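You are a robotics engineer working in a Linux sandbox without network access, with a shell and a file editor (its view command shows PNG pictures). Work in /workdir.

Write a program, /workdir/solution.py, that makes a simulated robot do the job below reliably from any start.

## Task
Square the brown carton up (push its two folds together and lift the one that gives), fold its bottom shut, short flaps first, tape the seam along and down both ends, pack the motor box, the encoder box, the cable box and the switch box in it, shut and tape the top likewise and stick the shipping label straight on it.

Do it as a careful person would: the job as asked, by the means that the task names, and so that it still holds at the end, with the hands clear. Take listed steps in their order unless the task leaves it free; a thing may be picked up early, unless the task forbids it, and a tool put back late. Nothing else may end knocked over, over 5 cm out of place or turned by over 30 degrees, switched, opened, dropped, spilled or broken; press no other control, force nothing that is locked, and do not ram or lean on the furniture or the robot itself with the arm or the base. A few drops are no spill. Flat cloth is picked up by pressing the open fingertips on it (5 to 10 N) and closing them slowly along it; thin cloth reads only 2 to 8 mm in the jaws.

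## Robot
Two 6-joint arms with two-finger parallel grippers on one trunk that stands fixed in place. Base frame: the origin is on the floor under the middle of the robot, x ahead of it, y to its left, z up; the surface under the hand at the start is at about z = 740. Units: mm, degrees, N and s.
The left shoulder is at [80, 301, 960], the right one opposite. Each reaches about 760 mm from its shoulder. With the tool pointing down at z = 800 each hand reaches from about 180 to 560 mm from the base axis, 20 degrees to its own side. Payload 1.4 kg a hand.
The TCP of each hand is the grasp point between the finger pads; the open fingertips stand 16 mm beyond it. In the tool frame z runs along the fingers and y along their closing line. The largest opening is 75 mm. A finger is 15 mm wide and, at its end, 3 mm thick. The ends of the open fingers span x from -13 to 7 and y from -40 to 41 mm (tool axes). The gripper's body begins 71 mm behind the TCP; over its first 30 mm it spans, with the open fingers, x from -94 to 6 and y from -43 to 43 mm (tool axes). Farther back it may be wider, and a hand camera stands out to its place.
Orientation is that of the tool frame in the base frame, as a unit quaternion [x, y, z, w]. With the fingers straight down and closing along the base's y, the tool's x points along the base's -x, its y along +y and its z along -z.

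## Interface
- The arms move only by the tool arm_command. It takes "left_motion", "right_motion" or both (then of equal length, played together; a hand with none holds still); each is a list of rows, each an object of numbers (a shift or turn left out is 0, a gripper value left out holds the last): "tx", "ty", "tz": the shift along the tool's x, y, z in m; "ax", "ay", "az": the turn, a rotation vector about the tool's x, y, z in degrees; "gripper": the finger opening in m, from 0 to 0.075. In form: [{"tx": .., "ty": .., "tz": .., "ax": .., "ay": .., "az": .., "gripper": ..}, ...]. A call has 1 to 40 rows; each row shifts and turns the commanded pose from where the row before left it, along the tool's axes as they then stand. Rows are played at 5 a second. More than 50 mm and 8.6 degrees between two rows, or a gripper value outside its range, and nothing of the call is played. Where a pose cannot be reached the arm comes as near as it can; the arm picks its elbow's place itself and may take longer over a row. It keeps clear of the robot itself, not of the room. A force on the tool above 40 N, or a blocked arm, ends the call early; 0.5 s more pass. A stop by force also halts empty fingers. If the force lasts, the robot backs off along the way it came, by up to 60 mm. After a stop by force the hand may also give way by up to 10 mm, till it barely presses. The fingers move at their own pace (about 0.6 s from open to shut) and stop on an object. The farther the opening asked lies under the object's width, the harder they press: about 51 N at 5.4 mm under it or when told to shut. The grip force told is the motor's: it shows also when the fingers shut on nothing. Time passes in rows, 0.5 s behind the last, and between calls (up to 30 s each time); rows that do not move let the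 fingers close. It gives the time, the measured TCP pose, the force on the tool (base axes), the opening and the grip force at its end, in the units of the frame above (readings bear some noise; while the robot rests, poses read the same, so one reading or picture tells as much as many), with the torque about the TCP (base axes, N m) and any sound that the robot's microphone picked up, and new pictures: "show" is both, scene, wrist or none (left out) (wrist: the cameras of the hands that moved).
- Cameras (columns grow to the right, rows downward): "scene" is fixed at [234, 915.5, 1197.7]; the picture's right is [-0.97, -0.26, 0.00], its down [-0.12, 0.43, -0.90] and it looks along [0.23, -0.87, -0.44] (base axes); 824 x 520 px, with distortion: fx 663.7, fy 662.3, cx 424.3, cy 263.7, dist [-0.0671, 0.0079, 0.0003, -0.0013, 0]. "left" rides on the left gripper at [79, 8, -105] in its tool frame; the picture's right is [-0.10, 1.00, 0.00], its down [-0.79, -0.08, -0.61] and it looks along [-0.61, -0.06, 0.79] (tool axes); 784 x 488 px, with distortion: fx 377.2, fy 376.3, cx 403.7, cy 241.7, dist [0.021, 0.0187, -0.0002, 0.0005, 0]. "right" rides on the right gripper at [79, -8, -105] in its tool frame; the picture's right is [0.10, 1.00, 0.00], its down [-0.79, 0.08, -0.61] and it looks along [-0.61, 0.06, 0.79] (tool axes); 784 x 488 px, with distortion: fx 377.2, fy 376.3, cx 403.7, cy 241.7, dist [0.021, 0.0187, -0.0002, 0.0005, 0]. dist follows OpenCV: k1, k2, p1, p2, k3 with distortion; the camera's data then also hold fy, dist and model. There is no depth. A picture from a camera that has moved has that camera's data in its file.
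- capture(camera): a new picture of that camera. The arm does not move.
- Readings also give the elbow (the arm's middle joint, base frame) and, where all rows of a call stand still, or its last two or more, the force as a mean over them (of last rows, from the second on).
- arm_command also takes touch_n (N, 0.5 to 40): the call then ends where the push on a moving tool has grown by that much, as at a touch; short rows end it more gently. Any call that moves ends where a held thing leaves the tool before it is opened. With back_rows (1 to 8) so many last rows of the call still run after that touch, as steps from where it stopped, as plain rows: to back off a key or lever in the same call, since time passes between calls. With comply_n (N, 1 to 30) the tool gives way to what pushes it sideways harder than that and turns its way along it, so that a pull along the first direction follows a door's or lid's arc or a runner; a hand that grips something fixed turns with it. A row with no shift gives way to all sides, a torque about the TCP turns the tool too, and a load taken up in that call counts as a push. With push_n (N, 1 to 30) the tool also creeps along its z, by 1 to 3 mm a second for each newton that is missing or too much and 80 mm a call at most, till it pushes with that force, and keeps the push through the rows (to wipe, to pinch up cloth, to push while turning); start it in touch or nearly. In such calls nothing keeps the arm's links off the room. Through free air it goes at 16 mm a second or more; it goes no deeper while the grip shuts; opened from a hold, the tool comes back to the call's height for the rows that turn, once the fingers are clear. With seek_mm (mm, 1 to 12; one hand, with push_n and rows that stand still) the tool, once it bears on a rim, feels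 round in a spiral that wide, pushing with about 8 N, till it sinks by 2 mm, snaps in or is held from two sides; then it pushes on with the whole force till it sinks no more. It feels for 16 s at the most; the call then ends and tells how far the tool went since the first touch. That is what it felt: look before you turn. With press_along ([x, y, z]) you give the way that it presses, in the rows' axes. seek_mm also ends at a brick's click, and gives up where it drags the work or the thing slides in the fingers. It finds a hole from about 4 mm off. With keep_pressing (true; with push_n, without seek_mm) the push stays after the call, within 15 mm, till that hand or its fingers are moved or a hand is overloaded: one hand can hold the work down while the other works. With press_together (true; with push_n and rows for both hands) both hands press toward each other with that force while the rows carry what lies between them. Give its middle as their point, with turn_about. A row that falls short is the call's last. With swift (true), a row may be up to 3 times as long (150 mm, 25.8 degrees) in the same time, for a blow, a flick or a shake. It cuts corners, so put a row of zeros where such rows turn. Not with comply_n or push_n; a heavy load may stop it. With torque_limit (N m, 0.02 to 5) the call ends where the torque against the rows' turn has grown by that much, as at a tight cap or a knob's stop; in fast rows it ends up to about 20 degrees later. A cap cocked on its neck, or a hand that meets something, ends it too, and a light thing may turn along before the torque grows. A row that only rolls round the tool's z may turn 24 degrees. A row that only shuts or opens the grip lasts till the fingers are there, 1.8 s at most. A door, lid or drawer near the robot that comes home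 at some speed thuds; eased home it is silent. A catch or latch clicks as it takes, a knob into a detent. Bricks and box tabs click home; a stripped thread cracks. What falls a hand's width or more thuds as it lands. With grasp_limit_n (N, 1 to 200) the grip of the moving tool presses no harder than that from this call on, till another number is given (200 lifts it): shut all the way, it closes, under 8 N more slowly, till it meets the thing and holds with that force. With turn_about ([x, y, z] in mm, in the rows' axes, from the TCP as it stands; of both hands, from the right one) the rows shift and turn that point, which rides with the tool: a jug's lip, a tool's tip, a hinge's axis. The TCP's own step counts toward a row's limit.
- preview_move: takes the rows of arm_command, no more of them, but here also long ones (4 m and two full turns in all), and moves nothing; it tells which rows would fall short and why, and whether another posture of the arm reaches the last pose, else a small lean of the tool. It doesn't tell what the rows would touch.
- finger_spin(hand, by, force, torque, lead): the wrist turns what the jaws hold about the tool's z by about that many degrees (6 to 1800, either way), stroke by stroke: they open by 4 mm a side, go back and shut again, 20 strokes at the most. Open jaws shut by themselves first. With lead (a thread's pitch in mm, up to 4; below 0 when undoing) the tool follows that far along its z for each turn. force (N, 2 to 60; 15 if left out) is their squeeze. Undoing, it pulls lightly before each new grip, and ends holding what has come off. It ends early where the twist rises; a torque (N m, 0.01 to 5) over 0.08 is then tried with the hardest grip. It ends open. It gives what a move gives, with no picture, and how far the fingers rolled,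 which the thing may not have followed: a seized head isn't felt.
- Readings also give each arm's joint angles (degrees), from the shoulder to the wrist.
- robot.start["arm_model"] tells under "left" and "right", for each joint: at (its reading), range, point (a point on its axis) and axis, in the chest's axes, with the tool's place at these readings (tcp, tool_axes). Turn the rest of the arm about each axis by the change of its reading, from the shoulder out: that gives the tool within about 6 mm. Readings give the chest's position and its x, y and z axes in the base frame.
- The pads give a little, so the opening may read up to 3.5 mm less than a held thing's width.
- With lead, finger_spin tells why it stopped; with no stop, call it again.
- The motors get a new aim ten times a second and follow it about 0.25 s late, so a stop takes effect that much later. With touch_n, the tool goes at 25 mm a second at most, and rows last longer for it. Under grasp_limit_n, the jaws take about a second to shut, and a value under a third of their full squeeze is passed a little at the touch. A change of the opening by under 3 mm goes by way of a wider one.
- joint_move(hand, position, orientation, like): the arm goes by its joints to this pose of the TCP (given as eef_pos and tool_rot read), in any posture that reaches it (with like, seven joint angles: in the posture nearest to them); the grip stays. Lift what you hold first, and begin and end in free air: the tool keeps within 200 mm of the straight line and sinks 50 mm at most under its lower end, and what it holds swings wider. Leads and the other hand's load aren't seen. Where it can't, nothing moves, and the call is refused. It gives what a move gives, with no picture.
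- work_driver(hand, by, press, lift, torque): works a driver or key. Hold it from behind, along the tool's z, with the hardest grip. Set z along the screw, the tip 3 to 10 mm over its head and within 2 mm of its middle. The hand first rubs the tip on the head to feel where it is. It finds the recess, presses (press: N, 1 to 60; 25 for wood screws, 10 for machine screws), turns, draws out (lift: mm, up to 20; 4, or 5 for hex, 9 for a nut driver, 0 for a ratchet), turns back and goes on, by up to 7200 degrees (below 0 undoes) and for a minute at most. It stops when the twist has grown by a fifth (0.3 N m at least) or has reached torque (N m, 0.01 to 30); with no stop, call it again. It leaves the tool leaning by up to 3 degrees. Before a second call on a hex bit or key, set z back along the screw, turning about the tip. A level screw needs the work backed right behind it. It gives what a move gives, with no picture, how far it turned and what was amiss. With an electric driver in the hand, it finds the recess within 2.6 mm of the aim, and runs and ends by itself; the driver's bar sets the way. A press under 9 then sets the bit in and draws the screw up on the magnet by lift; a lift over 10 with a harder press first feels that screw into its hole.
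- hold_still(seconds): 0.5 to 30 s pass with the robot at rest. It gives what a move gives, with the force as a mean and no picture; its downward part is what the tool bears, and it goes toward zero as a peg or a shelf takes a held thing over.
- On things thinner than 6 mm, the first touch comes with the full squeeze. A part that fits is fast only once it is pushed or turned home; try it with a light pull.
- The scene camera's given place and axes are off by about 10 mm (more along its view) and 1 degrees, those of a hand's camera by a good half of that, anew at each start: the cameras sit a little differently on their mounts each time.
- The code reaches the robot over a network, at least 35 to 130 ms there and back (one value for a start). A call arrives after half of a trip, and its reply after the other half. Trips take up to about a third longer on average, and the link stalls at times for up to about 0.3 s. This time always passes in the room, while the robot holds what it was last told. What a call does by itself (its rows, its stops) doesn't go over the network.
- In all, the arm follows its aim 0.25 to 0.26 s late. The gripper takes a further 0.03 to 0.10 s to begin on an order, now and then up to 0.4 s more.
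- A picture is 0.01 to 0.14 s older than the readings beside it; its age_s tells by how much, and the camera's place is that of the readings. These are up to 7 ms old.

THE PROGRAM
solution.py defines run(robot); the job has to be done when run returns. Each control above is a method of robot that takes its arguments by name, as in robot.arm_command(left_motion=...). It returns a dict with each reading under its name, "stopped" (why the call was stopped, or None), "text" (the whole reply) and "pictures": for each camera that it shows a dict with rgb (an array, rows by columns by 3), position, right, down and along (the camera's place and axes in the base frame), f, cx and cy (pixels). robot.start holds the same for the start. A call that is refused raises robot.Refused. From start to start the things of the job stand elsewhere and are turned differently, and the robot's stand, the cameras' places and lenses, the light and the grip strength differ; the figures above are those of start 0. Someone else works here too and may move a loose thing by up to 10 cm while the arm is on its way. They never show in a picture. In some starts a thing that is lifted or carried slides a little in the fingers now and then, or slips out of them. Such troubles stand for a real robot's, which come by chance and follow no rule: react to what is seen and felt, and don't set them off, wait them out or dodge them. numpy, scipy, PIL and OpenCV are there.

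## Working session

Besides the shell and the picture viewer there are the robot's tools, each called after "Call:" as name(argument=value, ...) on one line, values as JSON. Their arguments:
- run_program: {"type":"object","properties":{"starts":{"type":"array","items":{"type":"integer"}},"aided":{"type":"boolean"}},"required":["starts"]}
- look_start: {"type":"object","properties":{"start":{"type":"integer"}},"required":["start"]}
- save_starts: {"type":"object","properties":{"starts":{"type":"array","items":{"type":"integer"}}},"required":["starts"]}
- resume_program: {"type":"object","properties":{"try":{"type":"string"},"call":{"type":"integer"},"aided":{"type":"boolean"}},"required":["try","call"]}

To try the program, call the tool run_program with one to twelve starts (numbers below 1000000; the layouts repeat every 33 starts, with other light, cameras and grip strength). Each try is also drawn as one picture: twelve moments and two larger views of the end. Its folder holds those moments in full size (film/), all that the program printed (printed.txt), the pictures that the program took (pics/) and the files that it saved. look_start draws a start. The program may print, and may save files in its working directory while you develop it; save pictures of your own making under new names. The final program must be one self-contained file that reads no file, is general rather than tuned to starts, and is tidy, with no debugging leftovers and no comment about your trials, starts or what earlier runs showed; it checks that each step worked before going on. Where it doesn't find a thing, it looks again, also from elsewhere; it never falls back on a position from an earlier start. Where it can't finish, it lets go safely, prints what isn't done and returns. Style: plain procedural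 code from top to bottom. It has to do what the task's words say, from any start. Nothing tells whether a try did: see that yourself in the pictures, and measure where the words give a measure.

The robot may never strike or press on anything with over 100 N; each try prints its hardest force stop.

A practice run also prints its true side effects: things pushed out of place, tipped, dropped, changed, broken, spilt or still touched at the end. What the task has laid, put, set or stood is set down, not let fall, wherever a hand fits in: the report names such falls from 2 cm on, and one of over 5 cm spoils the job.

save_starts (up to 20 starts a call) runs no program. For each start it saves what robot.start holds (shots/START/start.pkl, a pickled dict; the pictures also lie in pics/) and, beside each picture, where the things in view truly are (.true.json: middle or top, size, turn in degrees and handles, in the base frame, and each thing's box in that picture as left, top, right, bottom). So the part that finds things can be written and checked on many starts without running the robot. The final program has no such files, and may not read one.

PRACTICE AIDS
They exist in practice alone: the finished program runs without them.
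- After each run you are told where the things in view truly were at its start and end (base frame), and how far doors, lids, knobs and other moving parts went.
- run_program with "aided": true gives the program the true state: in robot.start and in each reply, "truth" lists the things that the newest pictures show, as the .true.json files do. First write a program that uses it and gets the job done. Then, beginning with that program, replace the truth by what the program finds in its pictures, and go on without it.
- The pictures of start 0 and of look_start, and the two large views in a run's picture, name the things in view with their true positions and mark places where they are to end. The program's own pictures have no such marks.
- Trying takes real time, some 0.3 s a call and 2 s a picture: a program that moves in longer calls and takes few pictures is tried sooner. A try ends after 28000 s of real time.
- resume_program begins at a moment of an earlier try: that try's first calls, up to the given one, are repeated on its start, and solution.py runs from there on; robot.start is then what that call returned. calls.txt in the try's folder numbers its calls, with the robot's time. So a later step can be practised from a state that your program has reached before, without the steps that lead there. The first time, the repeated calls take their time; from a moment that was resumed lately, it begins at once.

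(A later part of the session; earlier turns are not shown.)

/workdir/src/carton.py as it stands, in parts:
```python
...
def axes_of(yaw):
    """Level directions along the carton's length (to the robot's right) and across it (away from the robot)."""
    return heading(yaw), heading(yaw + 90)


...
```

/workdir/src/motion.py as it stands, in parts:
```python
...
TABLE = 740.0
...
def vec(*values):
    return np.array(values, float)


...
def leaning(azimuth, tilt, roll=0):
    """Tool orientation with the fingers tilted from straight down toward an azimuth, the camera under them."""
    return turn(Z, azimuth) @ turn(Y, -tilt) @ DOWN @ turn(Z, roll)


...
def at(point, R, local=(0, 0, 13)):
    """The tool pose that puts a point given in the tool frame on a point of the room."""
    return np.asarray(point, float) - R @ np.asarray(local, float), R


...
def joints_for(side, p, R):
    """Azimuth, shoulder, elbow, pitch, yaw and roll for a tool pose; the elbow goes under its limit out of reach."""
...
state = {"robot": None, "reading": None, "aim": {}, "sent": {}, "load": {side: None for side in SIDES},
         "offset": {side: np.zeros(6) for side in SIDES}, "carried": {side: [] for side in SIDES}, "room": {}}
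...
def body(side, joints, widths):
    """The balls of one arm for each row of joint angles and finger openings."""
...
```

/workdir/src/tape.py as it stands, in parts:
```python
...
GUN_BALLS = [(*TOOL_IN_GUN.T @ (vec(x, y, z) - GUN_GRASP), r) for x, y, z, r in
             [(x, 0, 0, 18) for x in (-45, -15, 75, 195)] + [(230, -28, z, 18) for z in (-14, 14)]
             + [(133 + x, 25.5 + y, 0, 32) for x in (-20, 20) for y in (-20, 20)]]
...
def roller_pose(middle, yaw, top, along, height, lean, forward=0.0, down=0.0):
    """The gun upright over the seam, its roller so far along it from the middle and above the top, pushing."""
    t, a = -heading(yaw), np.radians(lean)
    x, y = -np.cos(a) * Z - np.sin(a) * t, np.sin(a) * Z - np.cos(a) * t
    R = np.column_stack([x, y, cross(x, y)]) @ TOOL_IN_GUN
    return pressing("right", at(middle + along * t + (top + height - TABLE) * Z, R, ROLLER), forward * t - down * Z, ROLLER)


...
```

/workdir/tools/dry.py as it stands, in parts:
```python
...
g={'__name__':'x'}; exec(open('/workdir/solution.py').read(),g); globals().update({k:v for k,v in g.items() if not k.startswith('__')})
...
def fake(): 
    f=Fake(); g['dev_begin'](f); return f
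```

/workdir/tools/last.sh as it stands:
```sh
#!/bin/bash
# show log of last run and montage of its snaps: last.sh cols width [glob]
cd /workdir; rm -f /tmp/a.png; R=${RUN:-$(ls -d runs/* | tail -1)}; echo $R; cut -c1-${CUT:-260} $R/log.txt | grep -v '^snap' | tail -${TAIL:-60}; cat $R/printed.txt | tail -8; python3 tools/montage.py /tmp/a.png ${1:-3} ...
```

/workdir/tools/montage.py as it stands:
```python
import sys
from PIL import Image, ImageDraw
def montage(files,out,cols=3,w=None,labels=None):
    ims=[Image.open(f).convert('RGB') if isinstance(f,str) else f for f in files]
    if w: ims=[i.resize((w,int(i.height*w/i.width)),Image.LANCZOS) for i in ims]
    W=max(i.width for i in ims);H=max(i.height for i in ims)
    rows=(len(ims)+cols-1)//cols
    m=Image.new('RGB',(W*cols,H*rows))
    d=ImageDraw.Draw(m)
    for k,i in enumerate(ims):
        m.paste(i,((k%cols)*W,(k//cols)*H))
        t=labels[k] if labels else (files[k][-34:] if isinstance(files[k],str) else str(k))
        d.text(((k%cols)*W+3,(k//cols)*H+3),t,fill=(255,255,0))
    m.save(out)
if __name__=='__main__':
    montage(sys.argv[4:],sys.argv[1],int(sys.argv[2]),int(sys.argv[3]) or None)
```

```bash
cd /workdir; CUT=170 TAIL=75 tools/last.sh 4 450
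```

```text
runs/078_start4
resumed /workdir/runs/075_start4/states.pkl 255
#256 t=505.7 rt=2  L[490.7  -7.7 977.6] e[-1.   3.6  5.9] F[-6.1  4.3 -2.7] w0.0 R[ 331.9 -110.9  955.1] e[-0.  -0.5  1.2] F[0.4 0.3 1.9] w0.0 
#257 t=506.9 rt=4  L[498.3 -14.2 908.9] e[1.2 2.3 9.1] F[ 2.  -1.9  0.6] w0.0 R[353.8 -90.9 918.1] e[ 1.  -2.   2.2] F[1.4 0.7 1.4] w0.0 
#258 t=510.0 rt=8  L[457.3  17.1 820. ] e[ 32.7 -22.6  55.6] F[-0.1 -0.1 14.2] w0.0 
#259 t=515.0 rt=17  R[408.  -35.6 851.6] e[40.5 28.1 52.1] F[-2.3 -0.8 10. ] w0.0 
#260 t=517.6 rt=22  L[484.8  -1.6 972.9] e[0.9 2.2 6.5] F[-2.7  2.8 -2.5] w0.0 
#261 t=518.7 rt=23  L[442.9  96.7 984.6] e[ 3.1 -1.3  4.1] F[ 4.2 -1.7  2. ] w43.7 
#262 t=519.9 rt=26  L[438.4  97.8 922.8] e[0.1 1.3 6.4] F[ 0.2 -0.6  1.6] w43.7 R[406.2 -33.2 851.7] e[55.2 47.2 63.2] F[ 0.  -0.1 14.9] w0.0 
   TRUE c[490.0, 64.0, 792.0] yaw-45.0 tilt90 babo=90.0 bato=90.3 frto=-1.4 leto=91.0 lewa=88.1 rito=90.0
#264 t=524.1 rt=35  L[378.3  47.6 865.3] e[ 31.3 -14.7  33.4] F[3.4 0.  4.5] w43.9 R[407.6 -33.5 852.4] e[49.6 42.2 61.3] F[-3.2 -1.2 16.5] w0.0 
   TRUE c[490.0, 64.0, 792.0] yaw-45.0 tilt90 babo=90.0 bato=90.3 frto=84.1 leto=91.0 lewa=88.1 rito=90.0
#266 t=525.9 rt=41  L[373.5  52.  855.8] e[ 63.8 -48.3  67.7] F[-0.6  2.3 20.3] w43.7 
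#267 t=528.7 rt=46  R[ 308.5 -135.4  928. ] e[1.9 1.  0.4] F[2.9 1.8 0.1] w0.0 
   TRUE c[490.0, 64.0, 792.0] yaw-45.0 tilt90 bato=90.3 frto=90.3 leto=91.0 lewa=88.1 rito=90.0
   TRUE c[490.0, 64.0, 792.0] yaw-45.0 tilt90 bato=90.3 frto=90.3 leto=91.0 lewa=88.1 rito=90.0
[428.5   2.5 740. ] -45.0
[ 351. -445.  740.] 49.0
#276 t=546.7 rt=95  R[ 586.8 -146.4 1082.3] e[-2.6 -0.8  4.3] F[ 2.9  0.2 -1.8] w21.8 
#277 t=548.1 rt=98  R[ 576.2 -135.4  975.8] e[-2.6 -0.3 -0.2] F[ 1.4 -0.8 -2.8] w21.8 
      ROLL [-170  -62    0] s -167 z -62 v -3
#278 t=550.5 rt=105  R[ 552.5 -112.7  971.9] e[ 44.3 -37.4  23.3] F[ 7.2 -5.6 -2.9] w22.0 heard: rip
      ROLL [-136.   -62.1    0.     7. ] s -131 z -65 v -5
#279 t=551.8 rt=110  R[ 552.  -110.7 1002.5] e[ 45.3 -39.8  16.5] F[ 5.8 -6.1 -5.4] w22.0 heard: snap, rip
      ROLL [-130.5  -30.     0.     7.    -0.5] s -131 z -35 v -3
#280 t=553.0 rt=113  R[ 552.4 -110.5 1030.5] e[ 45.  -39.8  15.7] F[ 8.1 -3.6 -4.5] w22.0 heard: rip
      ROLL [-130.5   -2.1    0.     7.    -0.5] s -131 z -7 v -4
   TRUE c[490.0, 64.0, 792.0] yaw-45.0 tilt90 bato=90.3 frto=90.3 leto=91.0 lewa=88.1 rito=90.0
#282 t=555.5 rt=121  R[ 534.5  -90.3 1063.4] e[ 0.9 -0.4 -0.5] F[ 3.3 -0.1 -2.7] w21.8 
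      ROLL [-119.5   24.     4. ] s -118 z 24 v -0
#283 t=557.9 rt=128  R[ 529.9  -93.3 1045. ] e[13.8  9.5 65.1] F[-1.5 -0.5  3. ] w21.8 heard: rip
      ROLL [-125.   12.    4.    0.    8.] s -113 z 6 v -13
#284 t=560.7 rt=136  R[ 445.6   -5.9 1047. ] e[26.1  9.4 72.1] F[ 0.7 -1.6  3.7] w21.8 heard: rip, rip
      ROLL [-10  12  10   0   8] s -22 z 6 v -7
   TRUE c[490.0, 64.0, 792.0] yaw-45.0 tilt90 bato=90.3 frto=90.3 leto=91.0 lewa=88.1 rito=90.0
#286 t=563.1 rt=143  L[378.2  51.6 881.8] e[ 2.6 -1.7  4.4] F[ 0.9 -0.5 -0.3] w43.7 
#287 t=564.7 rt=147  L[479.8 107.2 892.4] e[-0.3 -0.   4.9] F[-5.   0.5 -0.2] w0.0 
#288 t=568.2 rt=156  R[ 307.3  131.6 1024.1] e[13.1  0.1 49.3] F[ 0.8 -1.3  4.7] w21.8 heard: rip, rip, rip
      ROLL [95 12 38  0  8] s 83 z 8 v -9
#289 t=569.2 rt=159  L[429.1  53.9 878.1] e[ 2.  -0.3  2.6] F[ 5.2 -0.9 -0.3] w0.0 
#290 t=572.0 rt=166  L[412.2  68.2 852.5] e[ 39.  -39.3  78.7] F[ 1.3  0.6 20.2] w0.0 
#291 t=573.5 rt=170  R[ 277.2  160.4 1017.1] e[11.6 -5.1 43.4] F[0.5 2.5 3.4] w21.8 heard: rip
      ROLL [126.3  12.   42.    0.    8. ] s 113 z 8 v -11
#292 t=575.7 rt=176  R[ 250.9  189.1 1019.5] e[  9.5 -13.1  37.7] F[ 0.9 -2.  -4.6] w21.8 right hand out of reach, approached as far as the arm can: row 8 (row 8: the arm
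      ROLL [149.5 -14.   50. ] s 142 z 17 v -3
#293 t=576.9 rt=179  R[ 256.4  185.5 1027.3] e[-20.   31.   93.9] F[-0.3 -0.9 -4.5] w21.8 right hand out of reach, approached as far as the arm can: row 3 (row 3: the arm
      ROLL [139.5 -47.3  50.   -7. ] s 128 z 31 v -1
   TRUE c[491.0, 64.0, 792.0] yaw-45.0 tilt90 bato=90.3 frto=90.3 leto=91.0 lewa=88.1 rito=90.0
#295 t=578.1 rt=184  R[ 259.7  182.  1033.7] e[-24.4  36.9 109.9] F[ 1.4  3.2 -5.2] w21.8 right hand out of reach, approached as far as the arm can: row 3 (row 3: the arm
      ROLL [139.5 -64.   46.   -7. ] s 121 z 39 v -0
   TRUE c[491.0, 64.0, 792.0] yaw-45.0 tilt90 babo=90.0 bato=90.2 frto=90.3 leto=91.0 lewa=88.1 rito=90.0
#297 t=579.2 rt=189  R[ 262.4  184.7 1031.9] e[ 18.6 -15.2  17.2] F[-0.5  5.2 -4.9] w21.8 right hand out of reach, approached as far as the arm can: row 2 (row 2: the arm
      ROLL [230 -22  22] s 128 z 31 v 11
   TRUE c[491.0, 64.0, 792.0] yaw-45.0 tilt90 bato=90.2 frto=90.3 leto=91.0 lewa=88.1 rito=90.0
#299 t=580.0 rt=193  L[411.9  68.1 852.2] e[-43.5 -14.3 -45.3] F[ 1.4 -0.2 20.1] w0.0 left hand out of reach, approached as far as the arm can: row 1 (row 1: the arm woul
   PLAN rest 0.0s gap -7 l:carton ends -7 l:carton, 69 arms
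#300 t=580.8 rt=194  L[411.9  68.1 852.2] e[ 121.9 -261.9 -187.8] F[ 0.9 -0.6 19.9] w0.0 left hand out of reach, approached as far as the arm can: row 1 (row 1: the arm w
   PLAN lay_gun_down 0.4s gap -3 arms ends -3 arms, 109 r:feeder
#301 t=582.0 rt=200  R[ 265.4  182.  1034.4] e[-115.1  593.   104.4] F[-0.3  5.8 -6.2] w21.8 right hand out of reach, approached as far as the arm can: row 1 (row 1: the 
   LOW MARGIN right -56.8 [ 339.4 -199.2  868.3] [ -3.9  -0.8 148.8  22.4  44.  172.7]
  File "solution.py", line 958, in play
    return _play(paths, grips, **options)
  File "solution.py", line 206, in play
    check_reach(side, path)
    ~~~~~~~~~~~^^^^^^^^^^^^
  File "solution.py", line 188, in check_reach
    raise Failed(f"the {side} hand cannot reach {np.round(p)}")
<run_path>.Failed: the right hand cannot reach [ 323. -115.  905.]
```

View /tmp/a.png

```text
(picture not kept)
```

```bash
cd /workdir; grep -E '^#(292|293|299|300|301)' runs/078_start4/log.txt | cut -c70-520; cat > /tmp/d10.py <<'E'
exec(open('/workdir/tools/dry.py').read())
f=fake(); state['carried']['right']=GUN_BALLS
P=g['pressing']
def pair(L,R,wl=0):
    bl,rl=body('left',joints_for('left',*L)[None],np.array([wl])); br,rr=body('right',joints_for('right',*R)[None],np.array([22.]))
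    D=np.linalg.norm(bl[0][:,None]-br[0][None],axis=2)-rl[:,None]-rr[None]; i,j=np.unravel_index(D.argmin(),D.shape); return round(D.min()),(i-len(rl),j-len(rr)),bl[0][i].round(),br[0][j].round()
for m,yaw,top in ((vec(428.5,2.5,740),-45,848),(vec(405,-44,740),-36,930),(vec(405,-44,740),-36,848),(vec(420,-30,740),-42,848),(vec(425,-20,740),-50,848)):
    u,v=axes_of(yaw); print(m,yaw,top)
    spot=m+(top+2-TABLE)*Z-30*u+28*v; L=at(spot,leaning(-90,55,-42)); Lc=P('left',L,-20*(Z+0.2*u))
    for pt in ((113,8,42),(142,17,50),(149,-14,50),(136,-64,46),(165,-54,40),(230,-22,22)):
        R=roller_pose(m,yaw,top,*pt); print('   ',pt,pair(L,R),pair(Lc,R)[:2])
E
python3 /tmp/d10.py
```

```text
0.9 -2.  -4.6] w21.8 right hand out of reach, approached as far as the arm can: row 8 (row 8: the arm would meet the other arm; short by 5.0 mm and 0.0 degrees)
0.3 -0.9 -4.5] w21.8 right hand out of reach, approached as far as the arm can: row 3 (row 3: the arm would meet the other arm; short by 10.0 mm and 2.0 degrees)
 -0.2 20.1] w0.0 left hand out of reach, approached as far as the arm can: row 1 (row 1: the arm would meet the other arm; short by 35.0 mm and 7.0 degrees)
0.9 -0.6 19.9] w0.0 left hand out of reach, approached as far as the arm can: row 1 (row 1: the arm would meet the other arm; short by 35.0 mm and 5.0 degrees)
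F[-0.3  5.8 -6.2] w21.8 right hand out of reach, approached as far as the arm can: row 1 (row 1: the arm would meet the other arm; short by 22.0 mm and 4.0 degrees)
[428.5   2.5 740. ] -45 848
    (113, 8, 42) (28, (np.int64(-32), np.int64(-18)), array([414., 110., 928.]), array([351.,  80., 970.])) (10, (np.int64(-32), np.int64(-23)))
    (142, 17, 50) (-4, (np.int64(-16), np.int64(-27)), array([ 151.,  271., 1068.]), array([ 192.,  239., 1071.])) (-13, (np.int64(-16), np.int64(-27)))
    (149, -14, 50) (-3, (np.int64(-16), np.int64(-27)), array([ 151.,  271., 1068.]), array([ 187.,  244., 1040.])) (-16, (np.int64(-16), np.int64(-27)))
    (136, -64, 46) (26, (np.int64(-20), np.int64(-19)), array([371., 182., 871.]), array([310., 121., 869.])) (5, (np.int64(-47), np.int64(-23)))
    (165, -54, 40) (21, (np.int64(-16), np.int64(-27)), array([ 151.,  271., 1068.]), array([ 203.,  228., 1030.])) (8, (np.int64(-16), np.int64(-27)))
    (230, -22, 22) (-1, (np.int64(-15), np.int64(-27)), array([ 186.,  259., 1123.]), array([ 214.,  217., 1098.])) (-16, (np.int64(-15), np.int64(-27)))
[405. -44. 740.] -36 930
    (113, 8, 42) (37, (np.int64(-32), np.int64(-18)), array([ 384.,   63., 1010.]), array([ 317.,   20., 1052.])) (24, (np.int64(-32), np.int64(-23)))
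    (142, 17, 50) (48, (np.int64(-20), np.int64(-23)), array([341., 134., 953.]), array([298.,  51., 954.])) (29, (np.int64(-32), np.int64(-23)))
    (149, -14, 50) (48, (np.int64(-15), np.int64(-27)), array([ 151.,  257., 1141.]), array([ 128.,  157., 1122.])) (30, (np.int64(-32), np.int64(-23)))
    (136, -64, 46) (47, (np.int64(-32), np.int64(-18)), array([ 384.,   63., 1010.]), array([292.,  38., 980.])) (20, (np.int64(-47), np.int64(-23)))
    (165, -54, 40) (52, (np.int64(-20), np.int64(-19)), array([341., 134., 953.]), array([253.,  66., 964.])) (39, (np.int64(-43), np.int64(-23)))
    (230, -22, 22) (57, (np.int64(-14), np.int64(-27)), array([ 175.,  245., 1201.]), array([ 159.,  135., 1180.])) (51, (np.int64(-14), np.int64(-27)))
[405. -44. 740.] -36 848
    (113, 8, 42) (37, (np.int64(-32), np.int64(-18)), array([384.,  63., 928.]), array([317.,  20., 970.])) (22, (np.int64(-29), np.int64(-23)))
    (142, 17, 50) (48, (np.int64(-20), np.int64(-23)), array([341., 134., 871.]), array([298.,  51., 872.])) (23, (np.int64(-32), np.int64(-23)))
    (149, -14, 50) (52, (np.int64(-20), np.int64(-23)), array([341., 134., 871.]), array([292.,  55., 841.])) (24, (np.int64(-32), np.int64(-23)))
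    (136, -64, 46) (47, (np.int64(-32), np.int64(-18)), array([384.,  63., 928.]), array([292.,  38., 898.])) (12, (np.int64(-47), np.int64(-23)))
    (165, -54, 40) (52, (np.int64(-20), np.int64(-19)), array([341., 134., 871.]), array([253.,  66., 882.])) (29, (np.int64(-43), np.int64(-23)))
    (230, -22, 22) (60, (np.int64(-15), np.int64(-27)), array([ 172.,  246., 1128.]), array([ 159.,  135., 1098.])) (48, (np.int64(-20), np.int64(-23)))
[420. -30. 740.] -42 848
    (113, 8, 42) (31, (np.int64(-32), np.int64(-18)), array([403.,  77., 928.]), array([339.,  43., 970.])) (15, (np.int64(-29), np.int64(-23)))
    (142, 17, 50) (18, (np.int64(-16), np.int64(-27)), array([ 147.,  264., 1069.]), array([ 171.,  194., 1071.])) (11, (np.int64(-16), np.int64(-27)))
    (149, -14, 50) (18, (np.int64(-16), np.int64(-27)), array([ 147.,  264., 1069.]), array([ 166.,  199., 1040.])) (8, (np.int64(-16), np.int64(-27)))
    (136, -64, 46) (33, (np.int64(-20), np.int64(-19)), array([360., 149., 871.]), array([295.,  82., 869.])) (5, (np.int64(-47), np.int64(-23)))
    (165, -54, 40) (37, (np.int64(-20), np.int64(-19)), array([360., 149., 871.]), array([280.,  96., 882.])) (23, (np.int64(-43), np.int64(-23)))
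    (230, -22, 22) (25, (np.int64(-15), np.int64(-27)), array([ 181.,  249., 1124.]), array([ 194.,  173., 1098.])) (15, (np.int64(-15), np.int64(-27)))
[425. -20. 740.] -50 848
    (113, 8, 42) (23, (np.int64(-32), np.int64(-18)), array([414.,  87., 928.]), array([355.,  64., 970.])) (6, (np.int64(-32), np.int64(-23)))
    (142, 17, 50) (-6, (np.int64(-16), np.int64(-34)), array([ 151.,  266., 1067.]), array([ 151.,  214., 1053.])) (-18, (np.int64(-15), np.int64(-27)))
    (149, -14, 50) (5, (np.int64(-16), np.int64(-35)), array([ 151.,  266., 1067.]), array([ 158.,  207., 1042.])) (-4, (np.int64(-16), np.int64(-27)))
    (136, -64, 46) (14, (np.int64(-20), np.int64(-19)), array([371., 159., 871.]), array([317., 109., 869.])) (-2, (np.int64(-47), np.int64(-23)))
    (165, -54, 40) (16, (np.int64(-20), np.int64(-19)), array([371., 159., 871.]), array([304., 124., 882.])) (12, (np.int64(-16), np.int64(-34)))
    (230, -22, 22) (6, (np.int64(-15), np.int64(-27)), array([ 187.,  252., 1121.]), array([ 230.,  213., 1098.])) (-12, (np.int64(-15), np.int64(-27)))
```

```bash
cd /workdir; ls; wc -l src/*.py; cat src/motion.py
```

```text
__pycache__
exp
pics
runs
shots
solution.py
src
start0
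tools
  148 src/boxes.py
  231 src/carton.py
  106 src/dev.py
   72 src/dev2.py
  381 src/motion.py
  102 src/tape.py
 1040 total
import numpy as np
import cv2
from scipy.optimize import least_squares
from scipy.spatial.transform import Rotation

# ---------------------------------------------------------------- geometry

X, Y, Z = np.eye(3)
DOWN = np.diag([-1.0, 1.0, -1.0])
TABLE = 740.0
SIDES = ("left", "right")
SIGN = {"left": 1.0, "right": -1.0}
OTHER = {"left": "right", "right": "left"}


class Failed(Exception):
    """A step of the job did not work and cannot be put right."""


def vec(*values):
    return np.array(values, float)


def unit(v):
    return v / np.linalg.norm(v)


def from_rotvec(degrees):
    return cv2.Rodrigues(np.radians(degrees))[0]


def turn(axis, degrees):
    return from_rotvec(axis * degrees)


def rotvec(R):
    return np.degrees(Rotation.from_matrix(R).as_rotvec())


def cross(a, b):
    return vec(a[1] * b[2] - a[2] * b[1], a[2] * b[0] - a[0] * b[2], a[0] * b[1] - a[1] * b[0])


def heading(degrees):
    return vec(np.cos(np.radians(degrees)), np.sin(np.radians(degrees)), 0)


def bearing(v):
    return np.degrees(np.arctan2(v[1], v[0]))


def wrap(degrees, period=360.0):
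    return (degrees + period / 2) % period - period / 2


def tool(along, camera_side):
    """Tool orientation with the fingers along one direction and the camera toward another."""
    z = unit(np.asarray(along, float))
    x = unit(camera_side - z * np.dot(camera_side, z))
    return np.column_stack([x, cross(z, x), z])


def leaning(azimuth, tilt, roll=0):
    """Tool orientation with the fingers tilted from straight down toward an azimuth, the camera under them."""
    return turn(Z, azimuth) @ turn(Y, -tilt) @ DOWN @ turn(Z, roll)


def shifted(pose, shift):
    return pose[0] + shift, pose[1]


def at(point, R, local=(0, 0, 13)):
    """The tool pose that puts a point given in the tool frame on a point of the room."""
    return np.asarray(point, float) - R @ np.asarray(local, float), R


# ---------------------------------------------------------------- arm model

SHOULDER = {"left": vec(60, 300, 960), "right": vec(60, -300, 960)}
UPPER_ARM, FOREARM, FOREARM_BEND, WRIST_LINK, HAND, TCP_OFFSET = 264.0, 252.2, 13.75, 74.0, 166.3, 44.0
FINGERTIP = vec(0, 0, 13)
JOINT_LOW = vec(-148, -88, 16, -88, -88, -118)
JOINT_HIGH = vec(148, 118, 175, 88, 88, 118)
JOINT_STIFFNESS = vec(80, 80, 80, 10, 10, 10)  # N m per radian


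def joints_for(side, p, R):
    """Azimuth, shoulder, elbow, pitch, yaw and roll for a tool pose; the elbow goes under its limit out of reach."""
    w = p - HAND * R[:, 2] - TCP_OFFSET * R[:, 0] - SHOULDER[side]
    azimuth = bearing(w)
    out, across, z = heading(azimuth), heading(azimuth + 90), R[:, 2]
    slope = (np.arctan2(z @ out, z[2]) + np.pi / 4) % (2 * np.pi) - np.pi / 4
    x0 = cross(across, np.sin(slope) * out + np.cos(slope) * Z)
    roll = np.arctan2(R[:, 0] @ cross(z, x0), R[:, 0] @ x0)
    a = w @ out - 20 - WRIST_LINK * np.sin(slope)
    b = w[2] - WRIST_LINK * np.cos(slope)
    c = (a * a + b * b - UPPER_ARM ** 2 - FOREARM ** 2) / (2 * UPPER_ARM * FOREARM)
    bend = np.arccos(np.clip(c, -1, 1))
    shoulder = np.degrees(np.arctan2(a, b) - np.arctan2(FOREARM * np.sin(bend), UPPER_ARM + FOREARM * np.cos(bend)))
    elbow = np.degrees(bend) + FOREARM_BEND
    return vec(azimuth, shoulder, elbow - 100 * max(c - 1, 0), np.degrees(slope) - shoulder - elbow,
               np.degrees(np.arcsin(np.clip(z @ across, -1, 1))), np.degrees(roll))


def pose_for(side, q):
    def link(angle):
        return np.sin(np.radians(angle)) * heading(q[0]) + np.cos(np.radians(angle)) * Z

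    slope = q[1] + q[2] + q[3]
    w = (SHOULDER[side] + 20 * heading(q[0]) + UPPER_ARM * link(q[1])
         + FOREARM * link(q[1] + q[2] - FOREARM_BEND) + WRIST_LINK * link(slope))
    R = turn(Z, q[0]) @ turn(Y, slope) @ turn(X, -q[4]) @ turn(Z, q[5])
    return w + HAND * R[:, 2] + TCP_OFFSET * R[:, 0], R


def margin(side, p, R):
    """Degrees that the tightest joint has left at a tool pose; negative out of reach."""
    q = joints_for(side, p, R) - state["offset"][side]
    return min((q - JOINT_LOW).min(), (JOINT_HIGH - q).min())


def give(side, q, push, local):
    """How far the joints give, in degrees, when a point of the tool pushes with a force."""
    places = [p + R @ local for p, R in (pose_for(side, q + step) for step in np.r_[np.zeros((1, 6)), 0.01 * np.eye(6)])]
    torques = (np.array(places[1:]) - places[0]) @ push / 1000 / np.radians(0.01)
    return np.degrees(torques / JOINT_STIFFNESS)


def pressing(side, pose, push, local=FINGERTIP):
    """The pose to ask of the soft arm so that it stands at this pose while a point of the tool pushes with a force."""
    check_reach(side, [pose])
    q = joints_for(side, *pose)
    return pose_for(side, q + give(side, q, push, local))


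# ---------------------------------------------------------------- motion

state = {"robot": None, "reading": None, "aim": {}, "sent": {}, "load": {side: None for side in SIDES},
         "offset": {side: np.zeros(6) for side in SIDES}, "carried": {side: [] for side in SIDES}, "room": {}}


def read_pose(side):
    r = state["reading"]
    return np.array(r[side + "_eef_pos"], float), Rotation.from_quat(r[side + "_tool_rot"]).as_matrix()


def read_joints(side):
    a, s = state["reading"][side + "_joint angles"], SIGN[side]
    return vec(-s * a[0], a[1], a[3], a[4], s * (a[5] - 90), -s * a[6])


def measured(side):
    """Where the tool truly is: the motors' readings, corrected by the calibrated joint offsets."""
    return pose_for(side, read_joints(side) + state["offset"][side])


def resync(side):
    state["aim"][side], state["sent"][side] = measured(side), read_pose(side)


def opening(side):
    return state["reading"][side + "_gripper_width"]


def force(side):
    r = state["reading"]
    return np.array(r.get(side + "_mean force", r[side + "_wrist_force"]), float)


def aim(side):
    return state["aim"][side]


def begin(robot):
    state["robot"], state["reading"] = robot, robot.start
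    for side in SIDES:
        state["offset"][side] = np.zeros(6)
        resync(side)


def between(a, b, t):
    return a[0] + t * (b[0] - a[0]), a[1] @ from_rotvec(t * rotvec(a[1].T @ b[1]))


def check_reach(side, poses):
    for p, R in poses:
        if margin(side, p, R) < -6:
            raise Failed(f"the {side} hand cannot reach {np.round(p)}")


def command_for(side, pose):
    """What to ask of the motors for a true tool pose, given the load in the hand and the joint offsets."""
    q = joints_for(side, *pose)
    if state["load"][side]:
        q = q + give(side, q, *state["load"][side])
    return pose_for(side, np.clip(q - state["offset"][side], JOINT_LOW, JOINT_HIGH))


def step_between(a, b):
    return np.r_[a[1].T @ (b[0] - a[0]) / 1000, rotvec(a[1].T @ b[1])]


def play(paths, grips=None, grip_at=0.0, **options):
    """Play one pose per row for each hand in paths; returns why the robot stopped, or None."""
    for side, path in paths.items():
        check_reach(side, path)
    rows = {side: [] for side in paths}
    for poses in zip(*paths.values()):
        legs = {side: (state["sent"][side], command_for(side, pose)) for side, pose in zip(paths, poses)}
        steps = [step_between(*leg) for leg in legs.values()]
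        parts = 1 + int(max(max(np.linalg.norm(s[:3]) / 0.0495, np.linalg.norm(s[3:]) / 8.5) for s in steps))
        for (side, (a, b)), pose in zip(legs.items(), poses):
            for k in range(parts):
                step = step_between(between(a, b, k / parts), between(a, b, (k + 1) / parts))
                rows[side].append(dict(zip(("tx", "ty", "tz", "ax", "ay", "az"), map(float, step))))
            state["aim"][side], state["sent"][side] = pose, b
    for side, width in (grips or {}).items():
        rows[side][int(grip_at * len(rows[side]))]["gripper"] = float(np.clip(width, 0, 75)) / 1000
    for first in range(0, len(rows[side]), 40):
        motions = {side + "_motion": rows[side][first:first + 40] for side in rows}
        state["reading"] = state["robot"].arm_command(**motions, **options)
        why = state["reading"]["stopped"] or ("out of reach" if "out of reach" in state["reading"]["text"] else None)
        if why:
            for side in paths:
                resync(side)
            return why
    return None


def move(speed=200, spin=39, grips=None, **arguments):
    """Move hands in straight lines through their waypoints, in step; speed in mm/s, spin in degrees/s."""
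    ways = {side: arguments.pop(side) for side in SIDES if side in arguments}
    ways = {side: [aim(side)] + (way if isinstance(way, list) else [way]) for side, way in ways.items()}
    paths = {side: [] for side in ways}
    for k in range(1, max(map(len, ways.values()))):
        legs = {side: (way[min(k - 1, len(way) - 1)], way[min(k, len(way) - 1)]) for side, way in ways.items()}
        seconds = max(max(np.linalg.norm(b[0] - a[0]) / speed, np.linalg.norm(rotvec(a[1].T @ b[1])) / spin)
                      for a, b in legs.values())
        count = max(1, int(np.ceil(seconds * 5)))
        for side, (a, b) in legs.items():
            paths[side] += [between(a, b, (i + 1) / count) for i in range(count)]
    return play(paths, grips, **arguments)


def grip(rows=1, **widths):
    options = {key: widths.pop(key) for key in list(widths) if key not in SIDES}
    return play({side: [aim(side)] * rows for side in widths}, widths, **options)


def both(poses):
    """Waypoints for move, from a list of poses by hand."""
    return {side: [pose[side] for pose in poses] for side in poses[0]}


def wait(seconds):
    state["reading"] = state["robot"].hold_still(seconds=seconds)


def tip(side, local=FINGERTIP):
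    p, R = measured(side)
    return p + R @ local


def picture(camera):
    return state["robot"].capture(camera=camera)["pictures"][camera]


# ---------------------------------------------------------------- free paths
# Arms, hands and what they carry are sets of balls (x, y, z, radius); the things in the room are upright blocks.

FINGER_BALLS = [(-4, 0, 6, 10), (-3, 3, -12, 11), (-26, 3, -14, 11), (-4, 6, -32, 13), (-26, 6, -32, 13), (-46, 6, -34, 12),
                (-6, 8, -54, 15), (-36, 8, -54, 15), (-64, 8, -55, 14)]
HAND_BALLS = ([(x, y, -86, 21) for x in (-10, -44, -78) for y in (-27, 0, 27)] + [(-44, 0, z, 33) for z in (-120, -150, -180)]
              + [(84, 0, -112, 28), (50, 0, -120, 11), (20, 0, -127, 11)])
FIXTURES = {"table": (vec(500, 0, 0), 0, 600, 900, TABLE), "platform": (vec(0, 0, 0), 0, 156, 220, 890)}


def body(side, joints, widths):
    """The balls of one arm for each row of joint angles and finger openings."""
    a = np.radians(joints)
    slope = a[:, 1] + a[:, 2] + a[:, 3]

    def link(angle):
        return np.column_stack([np.sin(angle) * np.cos(a[:, 0]), np.sin(angle) * np.sin(a[:, 0]), np.cos(angle)])

    shoulder = SHOULDER[side] + 20 * link(np.full(len(a), np.pi / 2))
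    elbow = shoulder + UPPER_ARM * link(a[:, 1])
    bend = elbow + FOREARM * link(a[:, 1] + a[:, 2] - np.radians(FOREARM_BEND))
    wrist = bend + WRIST_LINK * link(slope)
    links = ([shoulder + t * (elbow - shoulder) for t in (0.25, 0.5, 0.75, 1)]
             + [bend - back * link(a[:, 1] + a[:, 2]) for back in range(0, 246, 35)]
             + [(bend + wrist) / 2] + [wrist + out * link(slope - np.pi / 2) for out in (0, 25, 50, 72)])
    R = (Rotation.from_euler("ZYX", np.column_stack([a[:, 0], slope, -a[:, 4]])) * Rotation.from_rotvec(a[:, 5:] * Z)).as_matrix()
    hand = np.array([(x, s * y, z, r) for x, y, z, r in FINGER_BALLS for s in (1, -1)] + HAND_BALLS + state["carried"][side], float)
    spread = np.r_[np.tile((0.5, -0.5), len(FINGER_BALLS)), np.zeros(len(hand) - 2 * len(FINGER_BALLS))]
    local = hand[:, :3] + vec(TCP_OFFSET, 0, HAND) + np.outer(widths, spread)[..., None] * Y
    placed = wrist[:, None] + local @ R.transpose(0, 2, 1)
    return np.concatenate([placed, np.stack(links, 1)], 1), np.r_[hand[:, 3], [38] * 13, [33] * 4]


def room_gaps(points, radii, ignore=()):
    """For each row of balls, how far it stays from each thing in the room."""
    gaps = []
    blocks = [block for name, block in {**FIXTURES, **state["room"]}.items() if name not in ignore]
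    for middle, yaw, half_length, half_width, top in blocks:
        d = points - middle
        over = np.stack([abs(d @ heading(yaw)) - half_length, abs(d @ heading(yaw + 90)) - half_width, points[..., 2] - top])
        gaps.append((np.linalg.norm(np.maximum(over, 0), axis=0) + np.minimum(over.max(0), 0) - radii).min(1))
    return np.column_stack(gaps)


def fits(side, poses, width, ignore=(), gap=-2.0):
    """Whether a hand reaches all these poses without touching anything but the things named."""
    if any(margin(side, *pose) < 2 for pose in poses):
        return False
    joints = np.array([joints_for(side, *pose) for pose in poses])
    return room_gaps(*body(side, joints, np.full(len(poses), width)), ignore).min() > gap


def gaps_along(joints, widths, moving):
    bodies = {side: body(side, joints[side], widths[side]) for side in SIDES}
    (a, ra), (b, rb) = bodies.values()
    squares = (a * a).sum(2)[:, :, None] + (b * b).sum(2)[:, None] - 2 * a @ b.transpose(0, 2, 1)
    between_arms = (np.sqrt(np.maximum(squares, 0)) - ra[:, None] - rb).min((1, 2))
    return np.column_stack([between_arms] + [room_gaps(*bodies[side]) for side in moving])


def free_path(ends, widths, moving, clearance=24.0):
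    """Joint angles from start to goal for both arms, bent by a random search till they clear the room and each other."""
    t = np.linspace(0, 1, 41)
    waves = np.sin(np.pi * np.outer(t, (1, 2, 3)))

    def path(bends):
        joints = {side: a + np.outer(t, b - a) for side, (a, b) in ends.items()}
        for side, bend in zip(moving, bends):
            low, high = JOINT_LOW + state["offset"][side] + 1, JOINT_HIGH + state["offset"][side] - 1
            joints[side] = np.clip(joints[side] + waves @ bend, np.minimum(low, joints[side]), np.maximum(high, joints[side]))
        return joints

    bends = np.zeros((len(moving), 3, 6))
    gaps = gaps_along(path(bends), widths, moving)
    needed = np.minimum(clearance, np.minimum(gaps[0] - 2 + 60 * t[:, None], gaps[-1] - 2 + 60 * (1 - t[:, None])))

    def judge(bends):
        joints = path(bends)
        lack = np.maximum(needed - gaps_along(joints, widths, moving), 0)
        return lack.sum() + 0.03 * sum(np.linalg.norm(np.diff(joints[side], axis=0), axis=1).sum() for side in moving), lack.max()

    (best, lack), random, spare = judge(bends), np.random.default_rng(0), 0
    for _ in range(2500):
        if lack < 1 and spare <= 0:
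            break
        trial = bends * random.choice((1, 1, 0.9)) + (random.normal(size=bends.shape) * random.choice((2, 6, 18))
                                                      * (random.random(bends.shape) < 0.3) / vec(1, 2, 3)[:, None])
        spare = 80 if lack >= 1 else spare - 1
        cost, trial_lack = judge(trial)
        if cost < best:
            bends, best, lack = trial, cost, trial_lack
    if lack > clearance - 4:
        raise Failed("no free path for the arms")
    return path(bends)


def swing(grips=None, **goals):
    """Move hands to their goals on a path that keeps clear of everything."""
    for side, goal in goals.items():
        check_reach(side, [goal])
    starts = {side: joints_for(side, *(aim(side) if side in goals else measured(side))) for side in SIDES}
    ends = {side: (starts[side], joints_for(side, *goals[side]) if side in goals else starts[side]) for side in SIDES}
    widths = {side: (opening(side), (grips or {}).get(side, opening(side))) for side in SIDES}
    widths = {side: np.repeat((a, max(a, b), b), (12, 25, 4)) for side, (a, b) in widths.items()}
    joints = free_path(ends, widths, list(goals))
    ways = {side: [pose_for(side, q) for q in joints[side][1:-1]] + [goals[side]] for side in goals}
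    paths, last = {side: [] for side in ways}, {side: aim(side) for side in ways}
    for k in range(40):
        steps = [step_between(last[side], way[min(k + 1, 39)]) for side, way in ways.items()]
        if k == 39 or any(np.linalg.norm(s[:3]) > 0.046 or np.linalg.norm(s[3:]) > 8 for s in steps):
            for side, way in ways.items():
                paths[side].append(way[k])
                last[side] = way[k]
    return play(paths, grips, grip_at=0.35)
```

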